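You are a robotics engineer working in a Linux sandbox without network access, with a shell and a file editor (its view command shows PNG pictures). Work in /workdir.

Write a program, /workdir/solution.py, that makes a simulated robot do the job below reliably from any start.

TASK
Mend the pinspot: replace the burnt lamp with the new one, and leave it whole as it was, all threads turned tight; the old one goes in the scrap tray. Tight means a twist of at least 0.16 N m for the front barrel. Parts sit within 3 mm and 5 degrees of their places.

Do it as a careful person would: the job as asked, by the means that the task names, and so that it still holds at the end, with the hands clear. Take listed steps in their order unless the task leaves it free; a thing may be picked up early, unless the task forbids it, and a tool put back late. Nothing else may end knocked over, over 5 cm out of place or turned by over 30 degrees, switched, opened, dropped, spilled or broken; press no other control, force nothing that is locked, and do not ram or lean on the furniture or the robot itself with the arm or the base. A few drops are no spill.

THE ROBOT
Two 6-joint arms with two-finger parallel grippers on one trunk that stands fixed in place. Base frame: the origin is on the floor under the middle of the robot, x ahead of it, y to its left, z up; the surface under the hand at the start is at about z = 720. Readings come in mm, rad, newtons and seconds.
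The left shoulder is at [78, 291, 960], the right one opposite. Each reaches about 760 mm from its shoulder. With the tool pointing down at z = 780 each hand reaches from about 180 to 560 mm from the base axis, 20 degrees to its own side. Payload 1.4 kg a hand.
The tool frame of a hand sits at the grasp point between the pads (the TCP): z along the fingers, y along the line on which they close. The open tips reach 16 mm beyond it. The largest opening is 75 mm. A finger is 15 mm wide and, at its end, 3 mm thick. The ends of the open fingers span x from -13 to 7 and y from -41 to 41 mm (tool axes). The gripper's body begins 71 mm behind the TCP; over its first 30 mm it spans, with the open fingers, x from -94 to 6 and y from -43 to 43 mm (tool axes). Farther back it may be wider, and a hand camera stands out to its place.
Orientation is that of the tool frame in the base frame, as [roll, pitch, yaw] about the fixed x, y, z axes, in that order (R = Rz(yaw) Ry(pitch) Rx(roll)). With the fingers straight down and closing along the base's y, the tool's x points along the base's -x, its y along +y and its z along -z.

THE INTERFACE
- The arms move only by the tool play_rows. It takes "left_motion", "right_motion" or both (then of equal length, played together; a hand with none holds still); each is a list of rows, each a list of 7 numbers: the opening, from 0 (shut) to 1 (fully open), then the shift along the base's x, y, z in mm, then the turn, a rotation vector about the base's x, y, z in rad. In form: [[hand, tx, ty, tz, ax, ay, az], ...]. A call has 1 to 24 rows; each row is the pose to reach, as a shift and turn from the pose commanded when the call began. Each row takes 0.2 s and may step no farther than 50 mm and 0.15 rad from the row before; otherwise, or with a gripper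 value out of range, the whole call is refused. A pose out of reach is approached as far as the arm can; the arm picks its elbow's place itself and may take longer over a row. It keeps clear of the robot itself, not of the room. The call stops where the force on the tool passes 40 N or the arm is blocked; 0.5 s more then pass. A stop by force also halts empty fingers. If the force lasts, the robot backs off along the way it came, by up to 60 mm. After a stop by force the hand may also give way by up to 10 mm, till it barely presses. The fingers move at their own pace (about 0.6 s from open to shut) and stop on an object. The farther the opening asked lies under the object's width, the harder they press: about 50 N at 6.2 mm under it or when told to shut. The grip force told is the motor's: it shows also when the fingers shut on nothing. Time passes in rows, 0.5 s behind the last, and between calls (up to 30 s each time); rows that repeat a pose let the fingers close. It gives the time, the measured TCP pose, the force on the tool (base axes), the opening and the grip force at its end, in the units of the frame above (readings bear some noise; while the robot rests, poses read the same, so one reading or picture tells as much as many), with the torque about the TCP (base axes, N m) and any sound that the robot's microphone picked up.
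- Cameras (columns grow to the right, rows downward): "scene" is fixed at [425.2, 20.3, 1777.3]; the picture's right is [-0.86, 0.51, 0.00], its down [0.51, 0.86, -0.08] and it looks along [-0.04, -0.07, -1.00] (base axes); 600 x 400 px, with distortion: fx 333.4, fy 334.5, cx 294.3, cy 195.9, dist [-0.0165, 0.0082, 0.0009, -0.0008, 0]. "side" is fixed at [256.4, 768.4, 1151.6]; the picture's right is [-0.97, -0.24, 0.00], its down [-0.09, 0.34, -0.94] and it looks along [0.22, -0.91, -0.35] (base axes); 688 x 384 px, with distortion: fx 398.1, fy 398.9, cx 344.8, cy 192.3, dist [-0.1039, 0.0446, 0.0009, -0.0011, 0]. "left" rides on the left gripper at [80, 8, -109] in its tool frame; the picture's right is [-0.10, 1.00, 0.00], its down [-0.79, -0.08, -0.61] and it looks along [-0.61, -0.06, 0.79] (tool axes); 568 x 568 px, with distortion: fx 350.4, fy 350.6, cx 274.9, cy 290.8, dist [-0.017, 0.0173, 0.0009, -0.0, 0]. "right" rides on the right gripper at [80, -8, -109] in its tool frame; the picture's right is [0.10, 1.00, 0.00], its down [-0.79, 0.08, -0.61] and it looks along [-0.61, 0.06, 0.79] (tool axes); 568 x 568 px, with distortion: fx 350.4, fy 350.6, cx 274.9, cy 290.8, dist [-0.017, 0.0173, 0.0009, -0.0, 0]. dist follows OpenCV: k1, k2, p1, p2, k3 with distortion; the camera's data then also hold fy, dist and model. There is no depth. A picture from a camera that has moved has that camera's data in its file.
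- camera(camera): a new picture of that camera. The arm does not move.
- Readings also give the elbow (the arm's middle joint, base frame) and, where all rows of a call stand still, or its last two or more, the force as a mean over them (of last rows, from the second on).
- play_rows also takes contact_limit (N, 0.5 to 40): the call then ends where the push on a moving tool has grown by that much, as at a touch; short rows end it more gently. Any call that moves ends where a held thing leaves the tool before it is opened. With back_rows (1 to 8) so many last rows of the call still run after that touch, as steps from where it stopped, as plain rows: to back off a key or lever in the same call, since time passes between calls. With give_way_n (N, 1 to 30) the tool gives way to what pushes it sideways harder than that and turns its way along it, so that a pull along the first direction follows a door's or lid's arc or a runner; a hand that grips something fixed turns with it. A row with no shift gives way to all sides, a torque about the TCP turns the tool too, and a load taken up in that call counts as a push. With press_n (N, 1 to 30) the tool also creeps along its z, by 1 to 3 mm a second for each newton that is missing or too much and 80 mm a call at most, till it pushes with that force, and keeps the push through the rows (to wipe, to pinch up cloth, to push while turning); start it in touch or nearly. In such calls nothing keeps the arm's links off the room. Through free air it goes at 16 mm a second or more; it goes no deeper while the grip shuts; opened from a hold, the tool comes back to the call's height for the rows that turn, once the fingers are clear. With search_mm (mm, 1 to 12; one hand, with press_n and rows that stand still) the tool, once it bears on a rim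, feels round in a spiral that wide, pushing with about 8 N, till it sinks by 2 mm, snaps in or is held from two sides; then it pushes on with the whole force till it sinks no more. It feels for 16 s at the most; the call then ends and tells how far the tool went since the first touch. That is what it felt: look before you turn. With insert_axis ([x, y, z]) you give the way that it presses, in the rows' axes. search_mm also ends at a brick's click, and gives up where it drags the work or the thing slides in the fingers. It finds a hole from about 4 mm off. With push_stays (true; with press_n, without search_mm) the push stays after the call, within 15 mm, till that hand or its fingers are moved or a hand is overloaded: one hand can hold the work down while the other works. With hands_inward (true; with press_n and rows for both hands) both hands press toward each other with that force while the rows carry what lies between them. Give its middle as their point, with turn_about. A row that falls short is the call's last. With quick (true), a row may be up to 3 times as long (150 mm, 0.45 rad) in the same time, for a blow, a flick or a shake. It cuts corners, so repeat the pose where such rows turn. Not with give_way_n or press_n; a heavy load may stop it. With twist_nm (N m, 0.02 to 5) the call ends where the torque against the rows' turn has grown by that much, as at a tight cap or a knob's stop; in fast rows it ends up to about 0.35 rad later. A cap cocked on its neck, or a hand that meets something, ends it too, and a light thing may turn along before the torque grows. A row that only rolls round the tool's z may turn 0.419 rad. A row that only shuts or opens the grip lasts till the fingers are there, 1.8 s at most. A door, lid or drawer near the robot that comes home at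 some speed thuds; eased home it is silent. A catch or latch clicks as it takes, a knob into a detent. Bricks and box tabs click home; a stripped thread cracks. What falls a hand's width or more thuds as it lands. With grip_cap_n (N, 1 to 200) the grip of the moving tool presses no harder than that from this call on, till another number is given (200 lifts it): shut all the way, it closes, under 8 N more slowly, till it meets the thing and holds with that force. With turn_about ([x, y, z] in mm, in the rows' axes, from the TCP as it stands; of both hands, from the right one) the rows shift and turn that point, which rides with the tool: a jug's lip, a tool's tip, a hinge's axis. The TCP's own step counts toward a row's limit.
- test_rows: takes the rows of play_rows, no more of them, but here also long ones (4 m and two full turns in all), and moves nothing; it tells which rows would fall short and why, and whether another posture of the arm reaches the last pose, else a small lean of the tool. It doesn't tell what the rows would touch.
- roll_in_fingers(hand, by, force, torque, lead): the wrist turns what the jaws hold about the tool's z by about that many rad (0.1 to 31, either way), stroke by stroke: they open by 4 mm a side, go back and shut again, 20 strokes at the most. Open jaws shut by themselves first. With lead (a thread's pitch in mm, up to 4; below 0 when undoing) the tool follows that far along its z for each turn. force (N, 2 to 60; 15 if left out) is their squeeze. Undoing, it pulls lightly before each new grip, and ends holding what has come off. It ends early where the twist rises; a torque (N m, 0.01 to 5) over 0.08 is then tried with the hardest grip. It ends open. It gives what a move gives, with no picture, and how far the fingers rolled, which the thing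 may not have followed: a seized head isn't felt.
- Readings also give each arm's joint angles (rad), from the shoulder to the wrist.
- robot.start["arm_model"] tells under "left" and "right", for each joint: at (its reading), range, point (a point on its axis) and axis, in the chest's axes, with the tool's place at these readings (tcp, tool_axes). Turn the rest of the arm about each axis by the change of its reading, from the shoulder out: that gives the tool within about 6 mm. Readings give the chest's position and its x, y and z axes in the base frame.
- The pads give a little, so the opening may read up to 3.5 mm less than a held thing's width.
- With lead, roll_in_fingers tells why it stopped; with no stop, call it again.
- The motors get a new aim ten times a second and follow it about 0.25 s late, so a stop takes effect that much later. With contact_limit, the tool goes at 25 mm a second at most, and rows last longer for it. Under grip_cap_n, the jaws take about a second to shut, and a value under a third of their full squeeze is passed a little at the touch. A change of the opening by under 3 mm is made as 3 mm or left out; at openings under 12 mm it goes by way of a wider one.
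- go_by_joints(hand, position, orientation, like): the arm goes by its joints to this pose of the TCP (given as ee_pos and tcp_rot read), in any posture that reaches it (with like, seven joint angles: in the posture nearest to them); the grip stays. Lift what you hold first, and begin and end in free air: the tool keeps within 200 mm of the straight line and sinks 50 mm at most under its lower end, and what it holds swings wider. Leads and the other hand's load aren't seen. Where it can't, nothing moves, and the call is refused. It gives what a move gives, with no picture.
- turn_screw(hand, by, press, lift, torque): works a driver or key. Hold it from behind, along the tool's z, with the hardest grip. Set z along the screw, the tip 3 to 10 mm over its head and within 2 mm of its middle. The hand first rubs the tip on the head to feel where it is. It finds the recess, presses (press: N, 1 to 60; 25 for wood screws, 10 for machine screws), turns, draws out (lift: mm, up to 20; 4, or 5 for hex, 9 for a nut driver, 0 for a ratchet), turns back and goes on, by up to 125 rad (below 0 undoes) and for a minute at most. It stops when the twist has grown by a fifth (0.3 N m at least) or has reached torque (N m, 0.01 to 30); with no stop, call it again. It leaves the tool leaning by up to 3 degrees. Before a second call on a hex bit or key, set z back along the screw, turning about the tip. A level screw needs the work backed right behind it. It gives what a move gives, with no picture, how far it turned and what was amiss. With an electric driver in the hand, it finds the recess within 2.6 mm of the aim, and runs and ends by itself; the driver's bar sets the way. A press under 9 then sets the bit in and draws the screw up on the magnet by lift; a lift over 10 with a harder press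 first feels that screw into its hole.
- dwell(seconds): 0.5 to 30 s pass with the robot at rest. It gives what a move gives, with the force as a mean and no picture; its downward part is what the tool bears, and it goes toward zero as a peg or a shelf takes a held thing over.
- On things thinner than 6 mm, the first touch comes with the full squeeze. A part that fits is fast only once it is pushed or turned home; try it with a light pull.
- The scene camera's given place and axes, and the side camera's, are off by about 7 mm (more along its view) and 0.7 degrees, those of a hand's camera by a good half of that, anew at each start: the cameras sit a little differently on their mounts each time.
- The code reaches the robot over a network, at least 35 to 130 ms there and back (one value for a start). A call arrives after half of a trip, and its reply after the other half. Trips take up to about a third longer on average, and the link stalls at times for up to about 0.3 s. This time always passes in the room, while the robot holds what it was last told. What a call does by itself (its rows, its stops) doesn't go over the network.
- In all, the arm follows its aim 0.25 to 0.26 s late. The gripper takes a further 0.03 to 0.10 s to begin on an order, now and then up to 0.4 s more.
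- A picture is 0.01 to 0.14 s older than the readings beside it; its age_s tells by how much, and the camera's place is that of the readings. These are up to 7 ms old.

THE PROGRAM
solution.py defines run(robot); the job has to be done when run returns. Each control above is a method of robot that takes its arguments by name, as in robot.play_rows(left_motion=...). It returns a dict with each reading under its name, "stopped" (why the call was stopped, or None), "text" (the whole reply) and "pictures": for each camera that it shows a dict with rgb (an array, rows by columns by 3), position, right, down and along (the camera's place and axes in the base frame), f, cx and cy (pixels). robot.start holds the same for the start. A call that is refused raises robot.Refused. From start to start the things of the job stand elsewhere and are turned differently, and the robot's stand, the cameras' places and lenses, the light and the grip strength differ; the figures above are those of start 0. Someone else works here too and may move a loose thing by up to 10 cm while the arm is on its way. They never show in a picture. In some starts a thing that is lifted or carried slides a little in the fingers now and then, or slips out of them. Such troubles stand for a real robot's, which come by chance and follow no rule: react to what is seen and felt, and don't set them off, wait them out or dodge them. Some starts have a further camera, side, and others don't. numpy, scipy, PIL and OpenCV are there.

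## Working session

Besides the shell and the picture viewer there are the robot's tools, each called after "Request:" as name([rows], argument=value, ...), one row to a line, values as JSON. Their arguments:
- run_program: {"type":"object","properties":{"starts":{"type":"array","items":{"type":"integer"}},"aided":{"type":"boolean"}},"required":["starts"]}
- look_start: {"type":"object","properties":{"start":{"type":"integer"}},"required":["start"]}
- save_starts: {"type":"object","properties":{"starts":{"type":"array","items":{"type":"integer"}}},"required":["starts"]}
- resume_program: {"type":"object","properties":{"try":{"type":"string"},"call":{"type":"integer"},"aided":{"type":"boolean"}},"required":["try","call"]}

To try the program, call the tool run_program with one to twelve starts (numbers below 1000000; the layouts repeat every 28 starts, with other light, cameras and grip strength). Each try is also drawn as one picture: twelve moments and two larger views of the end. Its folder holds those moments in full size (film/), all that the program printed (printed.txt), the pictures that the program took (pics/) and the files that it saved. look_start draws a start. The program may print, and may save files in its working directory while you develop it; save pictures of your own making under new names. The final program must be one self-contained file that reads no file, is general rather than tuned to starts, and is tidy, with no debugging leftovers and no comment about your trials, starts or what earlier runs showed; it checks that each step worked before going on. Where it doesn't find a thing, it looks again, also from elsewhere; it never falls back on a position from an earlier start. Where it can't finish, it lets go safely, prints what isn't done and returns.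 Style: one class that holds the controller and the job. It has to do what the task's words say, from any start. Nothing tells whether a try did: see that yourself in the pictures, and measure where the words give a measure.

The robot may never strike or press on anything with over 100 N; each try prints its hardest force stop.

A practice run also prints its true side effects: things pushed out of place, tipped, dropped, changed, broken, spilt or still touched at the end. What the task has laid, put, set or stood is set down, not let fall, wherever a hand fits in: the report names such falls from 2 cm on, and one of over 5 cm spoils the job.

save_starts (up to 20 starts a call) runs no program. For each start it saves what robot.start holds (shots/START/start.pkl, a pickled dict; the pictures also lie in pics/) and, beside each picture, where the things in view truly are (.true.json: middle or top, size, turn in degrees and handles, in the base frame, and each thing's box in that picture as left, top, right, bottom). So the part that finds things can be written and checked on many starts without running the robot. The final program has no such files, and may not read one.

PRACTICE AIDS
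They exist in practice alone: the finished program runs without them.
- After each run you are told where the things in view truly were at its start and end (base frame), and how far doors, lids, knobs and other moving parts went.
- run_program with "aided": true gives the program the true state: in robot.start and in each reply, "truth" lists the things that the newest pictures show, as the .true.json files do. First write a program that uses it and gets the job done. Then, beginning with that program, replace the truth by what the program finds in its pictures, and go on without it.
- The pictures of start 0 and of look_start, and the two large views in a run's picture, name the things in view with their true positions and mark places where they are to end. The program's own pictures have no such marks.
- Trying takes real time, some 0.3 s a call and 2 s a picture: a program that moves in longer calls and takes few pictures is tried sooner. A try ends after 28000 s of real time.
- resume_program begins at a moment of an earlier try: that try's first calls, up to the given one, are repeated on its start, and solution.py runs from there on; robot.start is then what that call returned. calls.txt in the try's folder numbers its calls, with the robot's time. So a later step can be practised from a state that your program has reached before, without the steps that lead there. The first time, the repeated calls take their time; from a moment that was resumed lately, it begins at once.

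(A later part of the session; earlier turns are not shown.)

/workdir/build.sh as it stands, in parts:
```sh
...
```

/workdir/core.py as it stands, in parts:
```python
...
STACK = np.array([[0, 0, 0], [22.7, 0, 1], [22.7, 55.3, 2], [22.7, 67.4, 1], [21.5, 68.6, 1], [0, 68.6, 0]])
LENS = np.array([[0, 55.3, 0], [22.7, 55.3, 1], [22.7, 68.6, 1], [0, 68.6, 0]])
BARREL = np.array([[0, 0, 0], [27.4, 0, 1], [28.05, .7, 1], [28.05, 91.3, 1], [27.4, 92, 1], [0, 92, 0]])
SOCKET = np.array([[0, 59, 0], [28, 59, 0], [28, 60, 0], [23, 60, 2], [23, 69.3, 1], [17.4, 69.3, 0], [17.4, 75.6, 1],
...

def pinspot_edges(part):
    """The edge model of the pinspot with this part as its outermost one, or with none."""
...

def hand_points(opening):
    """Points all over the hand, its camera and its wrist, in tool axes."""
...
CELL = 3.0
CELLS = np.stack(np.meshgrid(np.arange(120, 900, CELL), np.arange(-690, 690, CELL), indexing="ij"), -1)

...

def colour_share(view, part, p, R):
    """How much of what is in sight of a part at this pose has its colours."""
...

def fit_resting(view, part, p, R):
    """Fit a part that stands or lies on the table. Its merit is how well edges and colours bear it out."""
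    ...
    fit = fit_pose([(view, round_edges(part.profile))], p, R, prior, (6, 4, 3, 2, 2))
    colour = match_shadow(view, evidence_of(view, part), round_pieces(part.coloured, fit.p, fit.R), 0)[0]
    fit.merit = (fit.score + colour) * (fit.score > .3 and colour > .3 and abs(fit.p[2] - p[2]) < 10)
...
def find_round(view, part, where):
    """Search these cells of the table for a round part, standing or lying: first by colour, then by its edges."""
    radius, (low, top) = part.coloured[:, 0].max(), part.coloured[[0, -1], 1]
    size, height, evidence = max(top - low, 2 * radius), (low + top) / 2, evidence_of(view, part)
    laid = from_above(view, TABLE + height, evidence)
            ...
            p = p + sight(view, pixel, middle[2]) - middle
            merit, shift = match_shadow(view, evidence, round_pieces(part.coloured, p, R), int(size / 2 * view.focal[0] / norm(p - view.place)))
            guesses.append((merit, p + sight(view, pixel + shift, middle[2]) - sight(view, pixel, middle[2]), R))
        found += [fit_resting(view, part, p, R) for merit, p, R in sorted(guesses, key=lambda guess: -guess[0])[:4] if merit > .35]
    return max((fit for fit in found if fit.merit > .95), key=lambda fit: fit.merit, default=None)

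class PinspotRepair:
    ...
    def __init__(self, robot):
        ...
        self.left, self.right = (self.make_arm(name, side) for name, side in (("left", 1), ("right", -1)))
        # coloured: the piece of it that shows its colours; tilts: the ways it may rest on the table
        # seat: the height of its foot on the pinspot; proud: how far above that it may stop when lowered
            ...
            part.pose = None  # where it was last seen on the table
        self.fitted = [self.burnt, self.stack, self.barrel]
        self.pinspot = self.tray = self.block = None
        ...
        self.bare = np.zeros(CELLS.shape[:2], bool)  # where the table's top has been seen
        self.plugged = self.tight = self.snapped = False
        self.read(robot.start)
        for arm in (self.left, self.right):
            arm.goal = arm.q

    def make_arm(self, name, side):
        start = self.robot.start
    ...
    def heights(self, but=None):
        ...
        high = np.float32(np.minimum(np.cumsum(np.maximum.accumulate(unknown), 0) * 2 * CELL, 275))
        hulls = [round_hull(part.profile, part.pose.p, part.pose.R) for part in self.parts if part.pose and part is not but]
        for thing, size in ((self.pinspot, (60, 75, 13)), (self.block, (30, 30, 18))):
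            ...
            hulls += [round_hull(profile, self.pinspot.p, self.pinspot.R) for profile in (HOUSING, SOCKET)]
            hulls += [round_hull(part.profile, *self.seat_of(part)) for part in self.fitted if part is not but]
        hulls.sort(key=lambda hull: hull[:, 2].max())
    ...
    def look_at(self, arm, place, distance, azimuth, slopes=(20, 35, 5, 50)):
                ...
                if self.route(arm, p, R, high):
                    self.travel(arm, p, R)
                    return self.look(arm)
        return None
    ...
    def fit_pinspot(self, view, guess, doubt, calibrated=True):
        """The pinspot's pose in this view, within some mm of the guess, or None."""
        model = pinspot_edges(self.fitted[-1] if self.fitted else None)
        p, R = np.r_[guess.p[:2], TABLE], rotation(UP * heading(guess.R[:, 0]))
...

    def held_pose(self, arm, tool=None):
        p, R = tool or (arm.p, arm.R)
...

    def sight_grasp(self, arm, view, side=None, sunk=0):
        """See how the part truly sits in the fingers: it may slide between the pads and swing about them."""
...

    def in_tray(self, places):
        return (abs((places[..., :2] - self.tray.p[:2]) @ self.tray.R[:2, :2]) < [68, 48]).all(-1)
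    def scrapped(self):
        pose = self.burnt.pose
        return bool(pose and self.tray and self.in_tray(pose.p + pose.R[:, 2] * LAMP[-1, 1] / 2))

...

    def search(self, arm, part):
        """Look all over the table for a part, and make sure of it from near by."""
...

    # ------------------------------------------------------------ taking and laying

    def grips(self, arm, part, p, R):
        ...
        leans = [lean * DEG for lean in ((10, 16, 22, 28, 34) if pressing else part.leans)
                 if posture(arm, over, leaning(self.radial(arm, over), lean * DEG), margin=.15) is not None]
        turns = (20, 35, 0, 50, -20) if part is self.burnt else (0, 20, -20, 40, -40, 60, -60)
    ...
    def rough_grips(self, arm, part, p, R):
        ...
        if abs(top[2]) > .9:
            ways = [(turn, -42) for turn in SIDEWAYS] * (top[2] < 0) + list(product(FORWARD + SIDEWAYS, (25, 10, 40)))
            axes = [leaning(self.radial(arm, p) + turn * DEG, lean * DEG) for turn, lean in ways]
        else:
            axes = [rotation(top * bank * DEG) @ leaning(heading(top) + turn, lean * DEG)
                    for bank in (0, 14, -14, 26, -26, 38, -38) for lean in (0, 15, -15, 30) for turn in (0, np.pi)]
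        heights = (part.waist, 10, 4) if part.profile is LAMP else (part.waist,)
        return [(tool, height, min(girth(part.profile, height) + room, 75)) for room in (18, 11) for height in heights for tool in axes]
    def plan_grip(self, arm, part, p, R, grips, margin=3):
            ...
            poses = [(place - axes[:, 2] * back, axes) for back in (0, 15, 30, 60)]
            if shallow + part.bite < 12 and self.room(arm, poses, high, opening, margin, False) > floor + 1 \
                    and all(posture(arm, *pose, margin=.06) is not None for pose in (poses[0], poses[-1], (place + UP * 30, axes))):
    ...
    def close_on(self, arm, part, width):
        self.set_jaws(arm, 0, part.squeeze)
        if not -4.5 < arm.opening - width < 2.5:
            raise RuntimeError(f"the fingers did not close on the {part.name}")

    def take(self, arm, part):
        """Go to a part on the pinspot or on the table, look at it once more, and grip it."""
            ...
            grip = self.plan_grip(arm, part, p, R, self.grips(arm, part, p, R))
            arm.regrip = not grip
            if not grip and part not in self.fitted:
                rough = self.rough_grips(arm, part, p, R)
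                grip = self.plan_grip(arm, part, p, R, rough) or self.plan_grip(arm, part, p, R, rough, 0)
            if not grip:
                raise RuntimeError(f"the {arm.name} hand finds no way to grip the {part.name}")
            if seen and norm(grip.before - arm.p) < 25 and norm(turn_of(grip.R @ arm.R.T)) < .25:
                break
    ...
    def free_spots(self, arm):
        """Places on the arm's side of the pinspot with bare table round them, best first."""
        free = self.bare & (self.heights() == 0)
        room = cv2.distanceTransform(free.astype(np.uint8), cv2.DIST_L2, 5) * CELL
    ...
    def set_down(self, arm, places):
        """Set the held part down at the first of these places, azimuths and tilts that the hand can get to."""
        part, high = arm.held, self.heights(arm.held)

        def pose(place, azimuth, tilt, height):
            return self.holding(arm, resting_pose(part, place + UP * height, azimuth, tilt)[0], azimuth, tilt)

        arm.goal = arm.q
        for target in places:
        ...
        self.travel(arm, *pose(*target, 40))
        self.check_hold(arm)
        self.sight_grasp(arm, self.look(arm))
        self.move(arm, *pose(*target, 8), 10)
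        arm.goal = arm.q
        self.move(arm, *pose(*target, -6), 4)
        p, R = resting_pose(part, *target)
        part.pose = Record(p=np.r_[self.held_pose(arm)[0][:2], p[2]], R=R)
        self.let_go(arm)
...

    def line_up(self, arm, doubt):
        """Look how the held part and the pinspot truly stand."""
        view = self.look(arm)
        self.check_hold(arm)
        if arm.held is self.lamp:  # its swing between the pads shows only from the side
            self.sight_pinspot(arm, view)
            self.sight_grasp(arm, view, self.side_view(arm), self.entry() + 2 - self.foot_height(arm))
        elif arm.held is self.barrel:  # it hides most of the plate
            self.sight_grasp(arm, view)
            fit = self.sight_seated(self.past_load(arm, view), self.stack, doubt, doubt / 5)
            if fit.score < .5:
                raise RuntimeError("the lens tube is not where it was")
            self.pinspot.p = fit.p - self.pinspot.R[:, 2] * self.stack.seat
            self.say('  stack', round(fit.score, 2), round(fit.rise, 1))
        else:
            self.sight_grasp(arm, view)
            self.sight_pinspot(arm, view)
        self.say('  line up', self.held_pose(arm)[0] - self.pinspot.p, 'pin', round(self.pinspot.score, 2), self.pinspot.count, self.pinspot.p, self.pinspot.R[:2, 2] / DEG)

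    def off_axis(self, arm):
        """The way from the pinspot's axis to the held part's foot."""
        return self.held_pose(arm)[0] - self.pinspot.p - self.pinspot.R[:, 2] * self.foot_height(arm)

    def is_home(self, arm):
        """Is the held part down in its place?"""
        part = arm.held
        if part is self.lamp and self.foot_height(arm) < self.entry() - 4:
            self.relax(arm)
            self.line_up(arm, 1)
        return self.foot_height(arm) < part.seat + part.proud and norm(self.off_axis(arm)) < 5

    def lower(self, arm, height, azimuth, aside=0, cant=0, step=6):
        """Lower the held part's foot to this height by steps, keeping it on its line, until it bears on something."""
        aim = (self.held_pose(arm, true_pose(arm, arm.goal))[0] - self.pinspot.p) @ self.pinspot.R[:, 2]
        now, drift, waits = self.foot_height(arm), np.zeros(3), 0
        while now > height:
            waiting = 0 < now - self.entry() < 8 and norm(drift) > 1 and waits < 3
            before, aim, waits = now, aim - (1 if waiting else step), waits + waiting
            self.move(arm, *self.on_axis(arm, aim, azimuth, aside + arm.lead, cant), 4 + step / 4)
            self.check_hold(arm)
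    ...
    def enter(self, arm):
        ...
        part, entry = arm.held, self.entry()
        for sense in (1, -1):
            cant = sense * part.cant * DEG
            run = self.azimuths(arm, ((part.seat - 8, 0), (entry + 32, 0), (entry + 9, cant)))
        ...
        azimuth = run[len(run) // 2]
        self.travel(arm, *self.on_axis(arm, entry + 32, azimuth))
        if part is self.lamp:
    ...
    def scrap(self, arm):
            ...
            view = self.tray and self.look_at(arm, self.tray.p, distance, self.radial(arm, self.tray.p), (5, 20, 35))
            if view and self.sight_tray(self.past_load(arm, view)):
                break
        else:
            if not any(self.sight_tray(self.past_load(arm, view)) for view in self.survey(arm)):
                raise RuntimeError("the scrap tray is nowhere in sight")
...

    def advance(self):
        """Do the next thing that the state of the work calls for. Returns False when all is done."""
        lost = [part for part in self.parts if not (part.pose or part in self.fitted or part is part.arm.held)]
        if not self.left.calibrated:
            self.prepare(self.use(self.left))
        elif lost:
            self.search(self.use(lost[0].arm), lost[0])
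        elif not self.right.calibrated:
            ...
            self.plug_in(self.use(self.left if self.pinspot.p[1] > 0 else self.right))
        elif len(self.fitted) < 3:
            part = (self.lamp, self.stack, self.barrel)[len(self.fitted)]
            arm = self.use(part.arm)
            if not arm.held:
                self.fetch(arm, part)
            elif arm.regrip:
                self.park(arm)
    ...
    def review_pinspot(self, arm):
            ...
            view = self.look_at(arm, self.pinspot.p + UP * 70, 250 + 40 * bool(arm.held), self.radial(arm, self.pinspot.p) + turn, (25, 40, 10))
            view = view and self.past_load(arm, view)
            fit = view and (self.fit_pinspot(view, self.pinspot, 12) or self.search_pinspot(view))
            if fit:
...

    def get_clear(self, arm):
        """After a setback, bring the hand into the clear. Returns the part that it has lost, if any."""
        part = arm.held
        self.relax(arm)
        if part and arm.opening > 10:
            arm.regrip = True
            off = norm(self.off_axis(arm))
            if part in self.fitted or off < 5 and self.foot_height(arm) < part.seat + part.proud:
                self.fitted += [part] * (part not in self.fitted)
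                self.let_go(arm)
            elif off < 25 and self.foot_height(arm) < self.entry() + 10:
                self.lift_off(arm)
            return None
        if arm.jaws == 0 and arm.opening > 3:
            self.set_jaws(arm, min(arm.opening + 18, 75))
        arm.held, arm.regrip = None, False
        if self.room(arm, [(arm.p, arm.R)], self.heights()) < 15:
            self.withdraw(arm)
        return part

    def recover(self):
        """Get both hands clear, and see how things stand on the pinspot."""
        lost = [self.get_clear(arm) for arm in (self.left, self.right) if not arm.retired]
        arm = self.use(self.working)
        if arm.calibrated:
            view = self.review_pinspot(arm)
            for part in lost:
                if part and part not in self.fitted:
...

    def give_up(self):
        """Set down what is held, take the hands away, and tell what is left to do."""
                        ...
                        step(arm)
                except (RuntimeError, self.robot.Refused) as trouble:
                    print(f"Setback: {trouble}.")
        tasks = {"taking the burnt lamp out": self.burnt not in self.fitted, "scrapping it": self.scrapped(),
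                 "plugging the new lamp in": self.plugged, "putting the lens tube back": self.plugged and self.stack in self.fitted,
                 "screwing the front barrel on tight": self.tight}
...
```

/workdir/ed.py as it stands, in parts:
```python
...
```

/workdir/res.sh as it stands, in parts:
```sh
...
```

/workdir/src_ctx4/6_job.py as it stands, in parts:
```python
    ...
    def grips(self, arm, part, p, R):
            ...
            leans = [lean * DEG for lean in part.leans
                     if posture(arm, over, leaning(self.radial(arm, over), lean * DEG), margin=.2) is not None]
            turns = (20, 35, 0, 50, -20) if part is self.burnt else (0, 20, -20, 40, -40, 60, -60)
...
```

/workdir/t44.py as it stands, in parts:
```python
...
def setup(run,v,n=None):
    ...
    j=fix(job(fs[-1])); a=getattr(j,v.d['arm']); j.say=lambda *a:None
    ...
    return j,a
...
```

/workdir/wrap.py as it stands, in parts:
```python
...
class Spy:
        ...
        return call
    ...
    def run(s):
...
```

View /workdir/v/a.png

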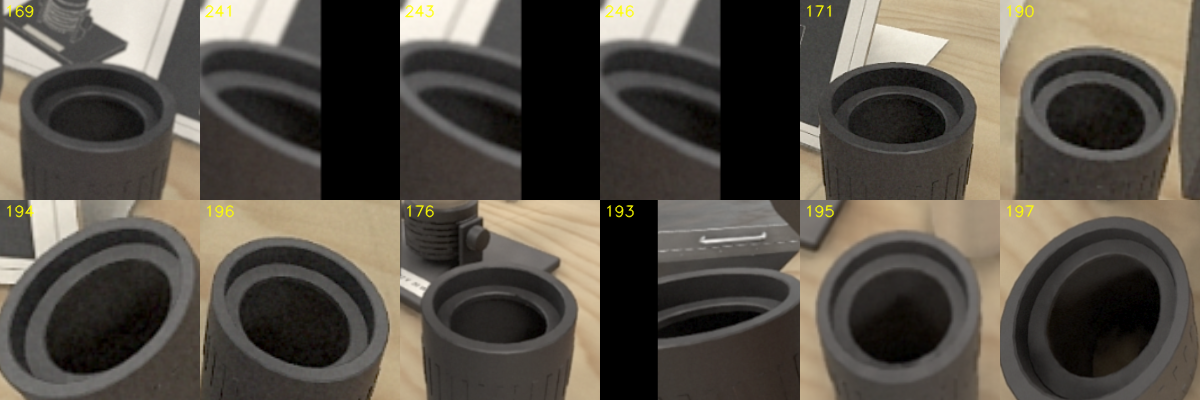

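```bash
cd /workdir; cat > e5.py <<'E'
from ed import *
# ---- models
sub(M,'''LENS = np.array([[0, 55.3, 0], [22.7, 55.3, 1], [22.7, 68.6, 1], [0, 68.6, 0]])
''','''TUBE = np.array([[0, 0, 0], [17.6, 0, 2], [22.7, 0, 1], [22.7, 55.3, 1], [17.6, 55.3, 2], [0, 55.3, 0]])
LENS = np.array([[0, 0, 0], [17.2, 0, 2], [17.2, 6.7, 0], [22.5, 6.7, 1], [22.5, 19.2, 1], [21.7, 20, 1], [18, 20, 2], [0, 20, 0]])
''')
between(M,'def pinspot_edges(part):','def hand_points','''def pinspot_edges(parts):
    """The edge model of the pinspot with these parts on it."""
    def model(eye):
        rows = plate_edges(eye)
        way = rows[:, None, :3] + unit(eye - rows[:, :3])[:, None] * np.arange(0, 120, 4.)[:, None]
        rows = rows[~((way > KNOBS.min(0)) & (way < KNOBS.max(0))).all(2).any(1) & ~hidden(HOUSING, rows[:, :3], eye)]
        rows = np.vstack([rows[~hidden(SOCKET, rows[:, :3], eye)], outline(SOCKET, eye)])
        for part in parts:
            rows = rows[~hidden(part.profile + [.6, part.seat, 0], rows[:, :3], eye)]
            if part.profile is BARREL:
                barrel = outline(BARREL + [0, part.seat, 0], eye, 4)
                barrel[:, 9] = BRIGHTER
                rows = np.vstack([rows[(rows[:, 2] < 20)], barrel[barrel[:, 2] > part.seat + 25]])
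        return rows
    return model


''')
sub(M,'np.arange(120, 900, CELL)','np.arange(90, 900, CELL)')
between(M,'def colour_share(','def fit_resting','''def coloured_pieces(part, p, R):
    """What shows the colours of a part at this pose. The tube's wall mirrors the table unless it lies."""
    low = 55 if part.profile is STACK or part.profile is TUBE and R[2, 2] > .7 else 0
    return round_pieces(np.maximum(part.profile, [0, low, 0]), p, R)


def colour_share(view, part, p, R):
    """How much of what is in sight of a part at this pose has its colours."""
    seen = view.colours[shadow(view, coloured_pieces(part, p, R)) & ~view.blind]
    return np.isin(seen, part.colours).sum() / max(len(seen), 100)


def middle_of(part, pose):
    return pose.p + pose.R[:, 2] * part.profile[-1, 1] / 2


def shows_ledge(view, middle):
    """Is a standing barrel the right way up? Only its top has a ledge inside, which is nearly as light as the rim."""
    far = RING[RING @ level(heading(middle - view.place)) > .4]
    ledge, rim = (np.median(pick(view.grey, project(view, middle + far * r + UP * z))) for r, z in ((20.8, 38), (25.5, 46)))
    return ledge > .52 * rim


''')
sub(M,'round_pieces(part.coloured, fit.p, fit.R), 0)[0]','coloured_pieces(part, fit.p, fit.R), 0)[0]')
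sub(M,'''    radius, (low, top) = part.coloured[:, 0].max(), part.coloured[[0, -1], 1]
''','''    radius, low, top = part.profile[:, 0].max(), 55 * (part.profile is STACK), part.profile[-1, 1]
''')
sub(M,'round_pieces(part.coloured, p, R), int(','coloured_pieces(part, p, R), int(')
# ---- robot
between(Rb,'        # coloured: the piece','        self.fitted = [','''        # tilts: the ways it may rest on the table; seat: the height of its foot on the pinspot
        # proud: how far above that it may stop when lowered; lift: how high its foot has to be held
        # waist: where it is gripped; bite: how far toward the fingertips; squeeze: with how many newtons
        # cant, short, dip: its tilt in degrees, its offset toward the arm and its depth as it enters
        self.barrel = Record(name="front barrel", profile=BARREL, colours=(DARK,), tilts=(0, np.pi / 2), seat=60.0, proud=13,
                             lift=170, leans=(25, 32, 39, 46), waist=60, bite=0, squeeze=28, cant=-8, short=3, dip=13)
        self.lens = Record(name="filter lens", profile=LENS, colours=(AMBER, RED), tilts=(0, np.pi / 2, np.pi), seat=118.0, proud=3.5,
                           lift=160, leans=(25, 32, 39, 46), waist=16, bite=10, squeeze=26, cant=6, short=1.5, dip=2)
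        self.stack, self.tube = (Record(name=name, profile=profile, colours=colours, tilts=(0, np.pi / 2), seat=69.4, proud=3.5,
                                        lift=140, leans=(25, 32, 39, 46), waist=29, bite=0, squeeze=26, cant=-6, short=2, dip=6)
                                 for name, profile, colours in (("tube with the lens", STACK, (AMBER, RED)), ("lens tube", TUBE, (PALE, DARK))))
        self.burnt, self.lamp = (Record(name=name, profile=LAMP, colours=(PALE, DARK), tilts=(0, LAMP_LIES, np.pi), seat=60.4, proud=7,
                                        lift=105, leans=(33, 40, 48), waist=41, bite=5, squeeze=35, cant=14, short=1.8, dip=3)
                                 for name in ("burnt lamp", "new lamp"))
        for part in (self.burnt, self.lamp, self.stack, self.tube, self.lens, self.barrel):
            part.arm = self.left if part is self.lamp else self.right
            part.pose = None  # where it was last seen on the table
            part.strayed = False
        self.parts = [self.burnt, self.lamp, self.stack, self.barrel]  # the lens rides on its tube as long as it will
''')
sub(Rb,'''        hulls = [round_hull(part.profile, part.pose.p''','''        high[CELLS[..., 0] < 152] = 115  # the robot's own stand
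        hulls = [round_hull(part.profile, part.pose.p''')
sub(Rb,'for part in self.fitted if part is not but]','for part in self.fitted + self.lost() if part is not but]')
sub(Rb,'''        arm.goal = arm.q
        for slope in slopes:''','''        arm.goal, arm.jaws = arm.q, arm.jaws if arm.held else 1.0
        for slope in slopes:''')
sub(Rb,'''                    self.travel(arm, p, R)
                    return self.look(arm)''','''                    self.travel(arm, p, R)
                    return self.past_load(arm, self.look(arm))''')
sub(Rb,'pinspot_edges(self.fitted[-1] if self.fitted else None)','pinspot_edges(self.fitted)')
# ---- job
sub(J,'''    def held_pose(self''','''    def lost(self):
        return [part for part in self.parts if not (part.pose or part in self.fitted + [self.left.held, self.right.held])]

    def part_lens_from_tube(self):
        self.parts[2:3] = self.tube, self.lens

    def held_pose(self''')
between(J,'    def sight_grasp(','    def in_tray','''    def check_stack(self, arm, view):
        """A tube that slips out leaves its lens between the fingertips."""
        (p, R), (foot, axes) = view.tool, self.held_pose(arm, view.tool)
        pinched = p + R[:, 2] * 3 - axes[:, 2] * 12
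        self.say('  lens shares', round(colour_share(view, self.lens, pinched, axes), 2), round(colour_share(view, self.stack, foot, axes), 2))
        if colour_share(view, self.lens, pinched, axes) > colour_share(view, self.stack, foot, axes) + .25:
            self.part_lens_from_tube()
            arm.held, arm.grasp.p = self.lens, (pinched - p) @ R
            self.sight_grasp(arm, view)
            raise RuntimeError("the lens tube slipped out from under the lens")

    def sight_grasp(self, arm, view, side=None, sunk=0):
        """See how the part truly sits in the fingers: it may slide between the pads and swing about them."""
        self.check_hold(arm)
        if arm.held is self.stack:
            self.check_stack(arm, view)
        p, R = view.tool
        model, (foot, axes) = round_edges(arm.held.profile, sunk), self.held_pose(arm, view.tool)
        sightings, prior, fits = [(each, model) for each in (view, side) if each], trust([8, .7, 8], [.8, 8, .8], R), []
        for swung in (None, 0, 8, -8, 16, -16, 26, -26):
            turn = rotation(R[:, 1] * (swung or 0) * DEG)
            start, along = p + turn @ (foot - p), turn @ axes[:, 2]
            if swung is not None:
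                slides = lattice(np.c_[along, R[:, 1], cross(along, R[:, 1])], (32, 0, 12), (1, 1, 1))
                start = start + best_shift(view, model, start, turn @ axes, slides)[0]
            fits.append(fit_pose(sightings, start, turn @ axes, prior))
        fit = max(fits, key=lambda fit: fit.score + .05 * (fit is fits[0]))
        if fit.score > .35:
            arm.grasp = Record(p=(fit.p - p) @ R, R=R.T @ fit.R)
        self.say('  grasp', round(fit.score, 2), arm.grasp.p, arm.grasp.R[:, 2] / DEG)
        return fit.score > .35

    def sight_loose(self, view, part, guess=None, afresh=False):
        """Find a part on the table: where it is guessed to be, or near there, or anywhere in the view."""
        where, fits = cv2.dilate(np.uint8(self.bare), disc(21)) * (self.heights(part) < 10), []
        if part is self.burnt and self.tray:
            where |= self.in_tray(CELLS)
        if guess:
            shift = best_shift(view, round_edges(part.profile), guess.p, guess.R, lattice(np.eye(3), (6, 6, 0), (1, 1, 1)))[0]
            fits = [fit_resting(view, part, p, guess.R) for p in (guess.p + shift, guess.p)]
            fits = [fit for fit in fits if fit.merit > 1.05 and fit.count > 40]
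            where = where * (norm(CELLS - guess.p[:2]) < (40 if fits else 140))
        if afresh or not fits:
            fits += find_round(view, part, where)
        fit = max(fits, key=lambda fit: fit.merit, default=None)
        if fit and part is self.barrel and part.strayed and abs(fit.R[2, 2]) > .9:
            middle = middle_of(part, fit)
            fit.p, fit.R = resting_pose(part, middle - UP * 46, 0, 0 if shows_ledge(view, middle) else np.pi)
        self.say('  loose', part.name, fit and (middle_of(part, fit), fit.R[:, 2], round(fit.score, 2), round(fit.merit, 2)))
        return fit

''')
sub(M,'    return max((fit for fit in found if fit.merit > .95), key=lambda fit: fit.merit, default=None)','    return [fit for fit in found if fit.merit > .95]')
sub(J,'''        pose = self.burnt.pose
        return bool(pose and self.tray and self.in_tray(pose.p + pose.R[:, 2] * LAMP[-1, 1] / 2))''','''        return bool(self.burnt.pose and self.tray and self.in_tray(middle_of(self.burnt, self.burnt.pose)))''')
between(J,'    def search(self, arm, part):','    # ------------------------------------------------------------ taking','''    def is_seated(self, arm, part):
        """Has the part fallen back into its place on the pinspot?"""
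        view = self.review_pinspot(arm)
        fit = self.sight_seated(view, part)
        self.say('  fell back?', round(fit.score, 2), fit.count, round(fit.rise, 1), round(colour_share(view, part, fit.p, fit.R), 2))
        return fit.score > .45 and colour_share(view, part, fit.p, fit.R) > .5

    def search(self, arm, part):
        """Look for a part on the pinspot and all over the table, until two views from different sides agree."""
        part.strayed = True
        if self.entry() < part.seat + part.profile[-1, 1] and self.is_seated(arm, part):
            self.fitted.append(part)
            return
        for view in self.survey(arm):
            self.chart(view)
            guess = self.sight_loose(view, part)
            for turn in (0, .7, -.7) if guess else ():
                place = middle_of(part, guess)
                view = self.look_at(arm, place, 240, self.radial(arm, place) + turn * arm.side, (5, 20, 35))
                fit = view and self.sight_loose(view, part, guess, True)
                if fit and norm(middle_of(part, fit) - place) < 14:
                    self.chart(view)
                    self.block = find_block(view) or self.block
                    part.pose = fit
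                    return
                guess = fit or guess
        if part is self.stack:
            self.part_lens_from_tube()
        else:
            part.arm = self.other(arm)
            raise RuntimeError(f"the {part.name} is nowhere in sight")

''')
sub(J,'''            ways = [(turn, -42) for turn in SIDEWAYS] * (top[2] < 0) + list(product(FORWARD + SIDEWAYS, (25, 10, 40)))
''','''            ways = [(turn, lean) for lean in (-42, 48) for turn in SIDEWAYS if top[2] < 0] + list(product(FORWARD + SIDEWAYS, (25, 10, 40)))
''')
sub(J,'for lean in (0, 15, -15, 30) for turn','for lean in (0, 15, -15, 30, 42) for turn')
sub(J,'if part.profile is LAMP else (part.waist,)','if part.profile is LAMP else (part.waist, 10)')
sub(J,'lean * DEG), margin=.15) is not None]','lean * DEG), margin=.2) is not None]')
sub(J,'if shallow + part.bite < 12 and','if shallow < max(12 - part.bite, 4) and')
sub(J,'''        if not -4.5 < arm.opening - width < 2.5:
''','''        if not -4.5 < arm.opening - width < 2.5:
            if part in self.fitted:
                self.fitted.remove(part)
''')
sub(J,'arm.regrip = not grip\n','arm.regrip = not grip or R[2, 2] < .9 and part is not self.lamp\n')
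sub(J,'''            if not grip:
                raise RuntimeError(f"the {arm.name} hand finds no''','''            if not grip:
                part.arm = self.other(arm)
                raise RuntimeError(f"the {arm.name} hand finds no''')
sub(J,"free = self.bare & (self.heights() == 0)","free = self.bare & (self.heights() == 0) & (CELLS[..., 0] > 235)")
sub(J,'''        part, high = arm.held, self.heights(arm.held)

        def pose(place, azimuth, tilt, height):
            return self.holding(arm, resting_pose(part, place + UP * height, azimuth, tilt)[0], azimuth, tilt)
''','''        part, high = arm.held, self.heights(arm.held)
        early = 10 * (part is self.lens and arm.grasp.p[2] < 18)  # the fingertips reach past it

        def pose(place, azimuth, tilt, height):
            return self.holding(arm, resting_pose(part, place + UP * (height + early), azimuth, tilt)[0], azimuth, tilt)
''')
sub(J,'''        self.check_hold(arm)
        self.sight_grasp(arm, self.look(arm))
        self.move(arm, *pose(*target, 8), 10)''','''        self.sight_grasp(arm, self.look(arm))
        self.move(arm, *pose(*target, 8), 10)''')
sub(J,'''        p, R = resting_pose(part, *target)
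''','''        self.check_hold(arm)
        if arm.p[2] > pose(*target, 12)[0][2]:
            self.bare &= norm(CELLS - target[0][:2]) > 20
            raise RuntimeError(f"the {part.name} does not get down to the table")
        p, R = resting_pose(part, *target)
''')
sub(J,'''            self.check_hold(arm)
            self.sight_grasp(arm, self.look(arm))
            self.say('  lifted\'''','''            self.sight_grasp(arm, self.look(arm))
            self.say('  lifted\'''')
between(J,'    def line_up(','    def lower(','''    def line_up(self, arm, doubt):
        """Look how the held part and the pinspot truly stand."""
        view = self.look(arm)
        if arm.held is self.lamp:  # its swing between the pads shows only from the side
            self.sight_pinspot(arm, view)
            seen = self.sight_grasp(arm, view, self.side_view(arm), self.entry() + 2 - self.foot_height(arm))
        elif arm.held in (self.barrel, self.lens):  # they go by the top of what is there
            seen, below = self.sight_grasp(arm, view), self.stack if arm.held is self.barrel else self.tube
            fit = self.sight_seated(self.past_load(arm, view), below, doubt, doubt / 5)
            self.say('  below', round(fit.score, 2), round(fit.rise, 1))
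            if fit.score < .45:
                raise RuntimeError(f"the {below.name} is not where it was")
            self.pinspot.p = fit.p - self.pinspot.R[:, 2] * below.seat
        else:
            seen = self.sight_grasp(arm, view)
            self.sight_pinspot(arm, view)
        if not seen:
            raise RuntimeError(f"the {arm.held.name} is not seen in the fingers")
        self.say('  line up', self.held_pose(arm)[0] - self.pinspot.p, 'pin', round(self.pinspot.score, 2), self.pinspot.count, self.pinspot.p, self.pinspot.R[:2, 2] / DEG)

    def off_axis(self, arm, height=0):
        """The way from the pinspot's axis to the held part's foot, or to a point this far up the part."""
        p, R = self.held_pose(arm)
        way, up = p + R[:, 2] * height - self.pinspot.p, self.pinspot.R[:, 2]
        return way - up * (way @ up)

    def is_down(self, arm):
        return self.foot_height(arm) < arm.held.seat + arm.held.proud and norm(self.off_axis(arm, arm.held.waist / 2)) < 5

    def is_home(self, arm):
        """Is the held part down in its place? The lamp may have snapped in, or swung in the fingers on its way."""
        if arm.held is not self.lamp or self.foot_height(arm) > self.entry() - 4:
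            return self.is_down(arm)
        if not self.snapped:
            self.relax(arm)
            self.line_up(arm, 1)
        return self.snapped or self.is_down(arm) or not self.comes_up(arm)

''')
between(J,'        for sense in (1, -1):\n            cant','        self.travel(arm, *self.on_axis(arm, entry + 32','''        runs = {sense: self.azimuths(arm, ((part.seat - 8, 0), (entry + 32, 0), (entry + 9, sense * part.cant * DEG))) for sense in (1, -1)}
        sense = max(runs, key=lambda sense: min(len(runs[sense]), 8))
        if not runs[sense]:
            raise RuntimeError(f"the {arm.name} arm does not reach the pinspot")
        azimuth, cant = runs[sense][len(runs[sense]) // 2], sense * part.cant * DEG
''')
sub(J,'if view and self.sight_tray(self.past_load(arm, view)):','if view and self.sight_tray(view):')
sub(J,'if not any(self.sight_tray(self.past_load(arm, view)) for view','if not any(self.sight_tray(view) for view')
between(J,'''        part = arm.held
        self.snapped = False''','    def advance','''        self.snapped = False
        self.enter(arm)
        self.fitted.append(arm.held)
        self.let_go(arm)

''')
sub(J,'''        lost = [part for part in self.parts if not (part.pose or part in self.fitted or part is part.arm.held)]
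''','''        lost = self.lost()
''')
sub(J,'        elif lost:\n','        elif lost and lost[0].arm.calibrated:\n')
sub(J,'''        elif len(self.fitted) < 3:
            part = (self.lamp, self.stack, self.barrel)[len(self.fitted)]
''','''        elif self.barrel not in self.fitted:
            part = self.parts[1 + len(self.fitted)]
''')
sub(J,'elif arm.regrip:','elif arm.regrip or arm.held is not part:')
sub(J,'''            view = view and self.past_load(arm, view)
''','')
between(J,'    def get_clear(','    def give_up','''    def get_clear(self, arm):
        """After a setback, bring the hand into the clear."""
        self.relax(arm)
        if arm.held and arm.opening > 10:
            arm.regrip = True
            near = norm(self.off_axis(arm)) < 25 and self.foot_height(arm) < self.entry() + 10
            if arm.held in self.fitted or near and (self.is_down(arm) or not self.comes_up(arm)):
                self.fitted += [arm.held] * (arm.held not in self.fitted)
                self.let_go(arm)
            elif near:
                self.lift_off(arm)
            return
        if arm.jaws == 0 and arm.opening > 3:
            self.set_jaws(arm, min(arm.opening + 18, 75))
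        arm.held, arm.regrip = None, False
        if self.room(arm, [(arm.p, arm.R)], self.heights()) < 15:
            self.withdraw(arm)

    def recover(self):
        """Get both hands clear, and see how the pinspot stands."""
        for arm in (self.left, self.right):
            if not arm.retired:
                self.get_clear(arm)
        if self.working.calibrated and not self.lost():
            self.review_pinspot(self.use(self.working))

''')
sub(J,'self.plugged and self.stack in self.fitted','self.plugged and self.parts[-2] in self.fitted')
sub(J,'"putting the lens tube back"','"putting tube and lens back"')
sub(J,'''                except (RuntimeError, self.robot.Refused) as trouble:
                    print(''','''                except Exception as trouble:
                    print(''')
sub(J,'''            except (RuntimeError, self.robot.Refused) as trouble:
''','''            except Exception as trouble:
                self.say('Traceback' * (type(trouble) is not RuntimeError) and __import__('traceback').format_exc())
''')
E
python3 e5.py && ./build.sh && grep -n "coloured\b" src/*.py | grep -v coloured_pieces; wc -l core.py
```

```text
1651 core.py
```

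```bash
cd /workdir; cat > e6.py <<'E'
from ed import *
sub(J,'''        early = 10 * (part is self.lens and arm.grasp.p[2] < 18)  # the fingertips reach past it
''','')
sub(J,'''            return self.holding(arm, resting_pose(part, place + UP * (height + early), azimuth, tilt)[0], azimuth, tilt)
''','''            p, R = self.holding(arm, resting_pose(part, place, azimuth, tilt)[0], azimuth, tilt)
            if part is self.lens:  # the fingertips may reach past it
                height += np.clip(4 - self.room(arm, [(p, R)], None, loaded=False), 0, 17)
            return p + UP * height, R
''')
W='wrap.py'
sub(W,"""[n for a in(s.left,s.right) if a.held for n in ([a.held.name]+['amber filter lens']*(a.held is s.stack))]""",
"""[n for a in(s.left,s.right) if a.held for n in NAMES.get(a.held.name,[a.held.name])]""")
sub(W,"class Spy:","NAMES={'tube with the lens':['lens tube','amber filter lens'],'filter lens':['amber filter lens']}\nclass Spy:")
between(W,"        for k in('barrel','stack','lamp','burnt'):","        for k,v in vars(F).items()","""        upgrade(s,F)
""")
sub(W,"class Job(PinspotRepair):","""def upgrade(s,F):
    for k in('barrel','stack','lamp','burnt','tube','lens'):
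        p=s.__dict__.setdefault(k,Record(pose=None,arm=s.right)); keep=dict(pose=p.pose,arm=p.arm,strayed=vars(p).get('strayed',False)); vars(p).update(vars(getattr(F,k))); vars(p).update(keep)
    s.bare=np.pad(s.bare,((len(CELLS)-len(s.bare),0),(0,0)))
class Job(PinspotRepair):
    drop=None   # (part attribute, travels to skip, share of the way): practice only, opens the fingers in mid air
    def travel(s,arm,p,R,hold=3):
        if s.drop and arm.held is getattr(s,s.drop[0]):
            if s.drop[1]: s.drop=(s.drop[0],s.drop[1]-1,s.drop[2])
            else:
                arm.goal=arm.q; way=s.route(arm,p,R,s.heights()); P=np.array([true_pose(arm,q)[0] for q in way]); L=np.r_[0,np.cumsum(norm(np.diff(P[:,:2],axis=0)))]
                k=max(2,int(np.searchsorted(L,L[-1]*s.drop[2]))); s.drop=None
                s.follow(arm,way[:k],24); s.say('PRACTICE DROP at',arm.p); s.set_jaws(arm,min(75,arm.opening+14)); s.set_jaws(arm,0,26); s.follow(arm,way[k-1:],24,hold); return
        super().travel(arm,p,R,hold)""")
sub('t24.py',"""    for k in('barrel','stack','lamp','burnt'):
        p=getattr(j,k); pose=p.pose; vars(p).update(vars(getattr(F,k))); p.pose=pose
""","    wrap.upgrade(j,F)\n")
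sub('t44.py',"a.held={p.name:p for p in j.parts}.get(v.d['held'])","a.held={**{p.name:p for p in j.parts},**({'lens tube':j.stack} if j.stack in j.parts else {})}.get(v.d['held'])")
E
python3 e6.py && ./build.sh; cat > t58.py <<'E'
from t44 import *
# nominal margins: ledge ratio, lens shares
rat=[];sh=[]
for run in [os.path.basename(r) for r in sorted(glob.glob('runs/047_start*'))]+['036_start27']:
  for f in sorted(glob.glob(f'runs/{run}/views/*.pkl')):
    d=pickle.load(open(f,'rb'))
    if d['held']=='lens tube':
        v=loadview(f); j,a=setup(run,v); (p,R),(foot,axes)=v.tool,j.held_pose(a,v.tool)
        sh.append((run[4:],v.name,round(colour_share(v,j.lens,p+R[:,2]*3-axes[:,2]*12,axes),2),round(colour_share(v,j.stack,foot,axes),2)))
    elif not d['held'] and d['arm']=='right' and 'front barrel' in d['truth'] and d['truth']['front barrel']['centre'][2]<770:
        v=loadview(f); j,a=setup(run,v); c=where(v,'front barrel')
        if norm(c-v.place)>300 or not pick(~v.blind,project(v,c+UP*46),False): continue
        g=j.sight_loose(v,j.barrel,Record(p=c-UP*46,R=np.eye(3)))
        if not g: continue
        m=middle_of(j.barrel,g); far=RING[RING@level(heading(m-v.place))>.4]
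        l,r,w=(np.median(pick(v.grey,project(v,m+far*r+UP*z))) for r,z in ((20.8,38),(25.5,46),(23,42)))
        rat.append((round(l/max(r,1),2),round(w/max(r,1),2)))
print(sorted(rat)); print(sorted(sh,key=lambda r:r[3]-r[2])[:12])
E
python3 t58.py 2>&1 | sed 's/np.float[0-9]*//g; s/[()]//g' | cut -c1-1200
```

```text
[0.24, 0.06, 0.32, 0.17, 0.33, 0.08, 0.35, 0.11, 0.35, 0.12, 0.35, 0.21, 0.37, 0.12, 0.37, 0.12, 0.37, 0.17, 0.38, 0.15, 0.38, 0.16, 0.39, 0.12, 0.39, 0.15, 0.4, 0.13, 0.4, 0.17, 0.41, 0.1, 0.41, 0.1, 0.42, 0.08, 0.44, 0.22, 0.46, 0.1, 0.46, 0.21, 0.47, 0.11, 0.47, 0.19, 0.47, 0.22, 0.49, 0.17, 0.49, 0.22, 0.5, 0.27, 0.53, 0.25, 0.53, 0.26, 0.53, 0.94, 0.54, 0.15, 0.54, 0.16, 0.54, 0.96, 0.55, 0.24, 0.55, 0.24, 0.55, 0.94, 0.55, 0.97, 0.56, 0.26, 0.57, 0.15, 0.57, 0.95, 0.58, 0.19, 0.6, 0.24, 0.61, 0.15, 0.61, 0.29, 0.63, 0.19, 0.63, 0.29, 0.65, 0.26, 0.66, 0.16, 0.66, 0.2, 0.67, 0.21, 0.67, 0.26, 0.69, 0.21, 0.69, 0.23, 0.7, 0.19, 0.7, 0.22, 0.71, 0.2, 0.71, 0.22, 0.71, 0.22, 0.71, 0.22, 0.71, 0.23, 0.72, 0.21, 0.72, 0.21, 0.72, 0.22, 0.72, 0.23, 0.72, 0.24, 0.72, 0.25, 0.72, 0.28, 0.73, 0.21, 0.73, 0.22, 0.73, 0.22, 0.73, 0.22, 0.73, 0.23, 0.73, 0.23, 0.74, 0.22, 0.74, 0.23, 0.76, 0.2, 0.76, 0.21, 0.76, 0.23, 0.76, 0.23, 0.77, 0.21, 0.78, 0.2, 0.78, 0.2, 0.78, 0.24, 0.79, 0.2, 0.99, 3.82, 1.1, 3.52, 4.09, 0.93]
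['start32', '182', 0.7, 0.0, 'start27', '185', 0.56, 0.01, 'start27', '188', 0.5, 0.0, 'start27', '191', 0.5, 0.0, 'start27', '194', 0.5, 0.0, 'start27', '200', 0.5, 0.0, 'start27', '197', 0.49, 0.0, 'start29', '304', 0.0, 0.68, 'start32', '180', 0.0, 0.69, 'start29', '302', 0.0, 0.7, 'start34', '303', 0.0, 0.7, 'start40', '174', 0.0, 0.7]
```

```bash
cd /workdir; cat > t58.py <<'E'
from t44 import *
rows=[]
for run in [os.path.basename(r) for r in sorted(glob.glob('runs/047_start*'))]:
  for f in sorted(glob.glob(f'runs/{run}/views/*.pkl')):
    d=pickle.load(open(f,'rb'))
    if not d['held'] and d['arm']=='right' and 'front barrel' in d['truth'] and d['truth']['front barrel']['centre'][2]<770:
        v=loadview(f); j,a=setup(run,v); c=where(v,'front barrel')
        if norm(c-v.place)>300 or not pick(~v.blind,project(v,c+UP*46),False): continue
        if j.barrel.pose is None or norm(j.barrel.pose.p[:2]-c[:2])>15: j.barrel.pose=Record(p=c-UP*46,R=np.eye(3))
        g=j.sight_loose(v,j.barrel,j.barrel.pose)
        if not g: continue
        m=middle_of(j.barrel,g); far=RING[RING@level(heading(m-v.place))>.4]; e=v.place-m-UP*46; e2=(m-v.tool[0])@v.tool[1]
        if abs(e2[1])>15: continue
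        prof=np.array([np.median(pick(v.grey,project(v,m+far*20.8+UP*(46-z)))) for z in range(0,22,2)]); rim=np.median(pick(v.grey,project(v,m+far*25.5+UP*46)))
        rows.append((round(np.arccos(e[2]/norm(e))/DEG),round(norm(e)),run[9:],v.name,(prof/rim*100).astype(int),int(rim)))
for r in sorted(rows,key=lambda r:r[0])[::2]: print(*r)
E
python3 t58.py 2>&1 | cut -c1-200
```

```text
53 155 29 169 [26 21 21 24 56 65 73 26 14 15 18] 36
55 157 36 176 [22 22 21 18 44 49 40 18 14 17 17] 71
56 175 29 325 [12 14  7 16 56 65 43 13 12  9 10] 44
56 157 41 173 [25 23 21 23 55 64 57 22 16 21 23] 53
57 176 36 330 [17 16 15 15 49 58 32 14 13 15 15] 74
57 152 39 170 [23 24 21 19 55 63 45 25 17 17 21] 56
57 179 42 337 [22 18 14 23 57 67 34 15  9 16 16] 62
58 174 41 310 [16 15 14 13 56 67 48 18 11 14 13] 53
65 162 23 376 [27 15 12 12 39 53 27 11 11 18 19] 104
65 162 23 435 [22 15 14 13 38 51 26 12 13 16 21] 113
66 181 23 336 [25 12 11 11 37 55 27 10  7 10 29] 120
66 179 23 357 [27 11  9  9 38 55 27  7  8 10 30] 107
67 181 23 400 [34 12 11  9 35 55 23  8  6  9 26] 119
67 179 23 437 [27  8  9  9 40 56 21  9  7 12 29] 115
68 157 23 184 [23 10  9  8 40 52 23  7  9 33 37] 110
72 174 33 317 [16  8  7  5 32 56  7  2 35 37 33] 92
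```

```bash
cd /workdir; cat > e6.py <<'E'
from ed import *
between(M,'def shows_ledge','def fit_resting','''def shows_ledge(view, middle):
    """Is a standing barrel the right way up? Only its top has a ledge inside, which is lighter than the wall."""
    far = middle + 20.8 * RING[RING @ level(heading(middle - view.place)) > .4]
    ledge, wall = (np.median(pick(view.grey, project(view, far + UP * height))) for height in (36, 42))
    return ledge > 1.5 * wall + 2


''')
E
python3 e6.py && ./build.sh; ./res.sh 047_start32 180 's.stack in s.fitted or s.lens in s.fitted'
```

```text
(no output)
```

Request:
resume_program(try="runs/047_start32", call=180, aided=true)

```text
start 32: the program ran to its end; ended at 724 s after 173 calls; force stops 0; side effects: none; picture: runs/049_start32/film.png
truly, at the start (base frame, mm): amber filter lens middle [355.0, 30.0, 848.0], turned -90.0 degrees; new lamp middle [411.0, 350.0, 734.0], turned 86.0 degrees; front barrel middle [355.0, 30.0, 826.0], turned -90.0 degrees; scrap tray top [283.0, -200.0, 724.0], turned -95.0 degrees; lamp block middle [280.0, 180.0, 729.0], turned -79.0 degrees; pinspot body middle [355.0, 30.0, 758.0], turned -90.0 degrees; scrap tray middle [283.0, -200.0, 736.0], turned -95.0 degrees; pinspot leaflet middle [577.0, 121.0, 853.0], turned -90.0 degrees
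truly, at the end (base frame, mm): lens tube middle [338.0, -68.0, 747.0], turned -47.0 degrees; amber filter lens middle [463.0, -263.0, 730.0], turned -131.0 degrees; new lamp middle [355.0, 30.0, 804.0], turned 165.0 degrees; front barrel middle [438.0, -147.0, 766.0], turned -103.0 degrees; burnt lamp middle [272.0, -207.0, 738.0], turned -108.0 degrees; scrap tray top [283.0, -200.0, 724.0], turned -95.0 degrees; scrap tray middle [283.0, -200.0, 736.0], turned -95.0 degrees; lamp block middle [280.0, 180.0, 729.0], turned -79.0 degrees; pinspot body middle [355.0, 30.0, 758.0], turned -90.0 degrees
```

```bash
cd /workdir; grep -v "  lower" runs/049_start32/log.txt | grep -v -E "unplug|plug |side|line up" | cut -c1-190 | awk '!s[substr($0,index($0,"]"))]++' | head -60
```

```text
     181 heard thud
[182 t360 c1]   lens shares 0.62 0.0
[182 t360 c2]   grasp 0.69 [ 1.4  0.1 13.8] [-20.5  -0.3 -53.5]
[182 t360 c2] 
Setback: the lens tube slipped out from under the lens.
[185 t367 c2]   fell back? 0.85 33 -0.6 0.0
[187 t371 c3]   loose lens tube None
Setback: the lens tube is nowhere in sight.
[204 t409 c7]   fell back? 0.26 41 -0.9 0.53
[206 t412 c8]   loose lens tube (array([ 722.9, -585.3,  740.7]), array([-1.,  0.,  0.]), 0.54, np.float64(1.0))
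[208 t416 c9]   loose lens tube (array([489.7, 304.2, 742.4]), array([-0., -1., -0.]), 0.61, np.float64(1.12))
[210 t421 c9]   loose lens tube (array([496.3, 301. , 741.6]), array([-0., -1., -0.]), 0.47, np.float64(0.97))
[210 t421 c10] state ['burnt lamp'] held [None, 'filter lens'] scrapped False tight False
[213 t429 c10]   grasp 0.68 [ 1.4  0.3 13.8] [-20.5  -0.6 -53.5]
[219 t440 c11]   loose filter lens (array([ 457.7, -269.8,  726.9]), array([0., 0., 1.]), 0.7, np.float64(1.68))
[219 t440 c11] state ['burnt lamp'] held [None, None] scrapped False tight False
[235 t479 c12]   hold [-32, 34, 13] -60 45 [-0.5 -2.4 -3. ] [-0.1  0.3  9.7]
     239 heard pop
[244 t498 c12]   grasp 0.96 [26.9  0.3 34. ] [-38.6  -0.2 -42.4]
[244 t498 c12]   lifted 45.9
[244 t498 c12] state [] held [None, 'burnt lamp'] scrapped False tight False
[256 t524 c15]   grasp 0.94 [26.8  0.3 34.3] [-38.5  -0.2 -42.4]
[262 t534 c15]   loose burnt lamp (array([ 265.1, -211.9,  734.4]), array([0.8, 0.4, 0.5]), 0.6, np.float64(1.26))
[262 t534 c15]   scrapped (array([ 246.8, -220.5,  722.7]), np.float64(1.26)) True
[262 t534 c15] state [] held [None, None] scrapped True tight False
[265 t541 c15]   loose new lamp (array([410. , 350.6, 731.3]), array([-0.9, -0.3,  0.3]), 0.75, np.float64(1.55))
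[270 t551 c16] state [] held ['new lamp', None] scrapped True tight False
[272 t556 c16]   grasp 0.75 [-42.5   0.1  15.7] [ 55.1  -0.4 -15.8]
[278 t567 c16]   loose new lamp (array([396.8, 189.7, 731.6]), array([0.1, 1. , 0.3]), 0.75, np.float64(1.53))
[281 t576 c17]   loose new lamp (array([396.6, 191.6, 729. ]), array([0.1, 1. , 0.3]), 0.76, np.float64(1.51))
[293 t601 c18]   grasp 0.79 [30.  -0.2 32.9] [-41.2  -0.4 -39.8]
[296 t603 c19]   grasp 0.87 [30.1 -0.2 33. ] [-40.6  -0.1 -40.4]
     306 heard snap
[309 t626 c19] state ['new lamp'] held [None, None] scrapped True tight False
Setback: the left hand finds no way to grip the lens tube.
Setback: the right hand finds no way to grip the lens tube.
Not done: putting tube and lens back, screwing the front barrel on tight.
```

```bash
cd /workdir; cat > t59.py <<'E'
from t44 import *
run='049_start32'; ims=[]
for n in (185,187,208,210):
    v=loadview(f'runs/{run}/views/{n}.pkl')
    ims+=[label(cv2.resize(canvas(v,1),(300,300),interpolation=cv2.INTER_AREA)[::-1,::-1],n)]
sheet(ims,4)
j=fix(job(f'runs/{run}/state_210.pkl')); a=j.right; j.tube.pose=None
v=loadview(f'runs/{run}/views/187.pkl'); a.q=a.goal=v.q; a.p,a.R=v.tool; high=j.heights(); print(a.p,j.room(a,[(a.p,a.R)],high))
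for x,y in ((430, 130), (380, 330), (560, 300), (580, 80), (420, -60), (400, 500), (260, 200)):
    place=np.array([x,-y,720.]); out=[]
    for slope in (10,25,40):
        R=leaning(j.radial(a,place)/2,slope*DEG); p=place-R@(a.mount[0]+unit(np.array([-.42,0,.91]))*390)
        out.append((p.round(),posture(a,p,R) is not None,bool(j.route(a,p,R,high))))
    print(x,y,out)
E
python3 t59.py; sed -n 1,25p runs/049_start32/calls.txt | tr '\n' ';' | cut -c1-100; sed -n 183,206p runs/049_start32/calls.txt | tr '\n' ';'
```

```text
[ 294.2 -150.3  954.4] 185.47540929906336
430 130 [(array([ 294., -153.,  952.]), True, True), (array([ 240., -164.,  909.]), True, True), (array([ 199., -174.,  853.]), True, True)]
380 330 [(array([ 243., -317.,  952.]), True, True), (array([ 188., -314.,  909.]), True, True), (array([ 145., -312.,  853.]), False, False)]
560 300 [(array([ 423., -293.,  952.]), True, True), (array([ 367., -293.,  909.]), True, True), (array([ 325., -293.,  853.]), True, True)]
580 80 [(array([ 444., -101.,  952.]), False, False), (array([ 390., -112.,  909.]), True, True), (array([ 348., -120.,  853.]), True, True)]
420 -60 [(array([290.,  14., 952.]), True, True), (array([239.,  -7., 909.]), True, True), (array([200., -24., 853.]), True, True)]
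400 500 [(array([ 269., -457.,  952.]), True, True), (array([ 216., -443.,  909.]), True, True), (array([ 175., -432.,  853.]), True, True)]
260 200 [(array([ 125., -225.,  952.]), True, True), (array([  71., -238.,  909.]), True, True), (array([  29., -247.,  853.]), False, False)]
1 3.8 s play_rows;2 6.8 s play_rows;3 6.8 s camera;4 8.9 s play_rows;5 8.9 s camera;6 11.6 s play_ro
183 362.2 s play_rows;184 367.2 s play_rows;185 367.3 s camera;186 370.7 s play_rows;187 370.8 s camera;188 374.8 s play_rows;189 374.8 s camera;190 379.1 s play_rows;191 379.2 s camera;192 383.4 s play_rows;193 383.5 s camera;194 387.5 s play_rows;195 387.6 s camera;196 391.6 s play_rows;197 395.6 s play_rows;198 395.6 s camera;199 398.9 s play_rows;200 398.9 s camera;201 402.6 s play_rows;202 404.6 s play_rows;203 408.8 s play_rows;204 408.9 s camera;205 412.1 s play_rows;206 412.1 s camera;
```

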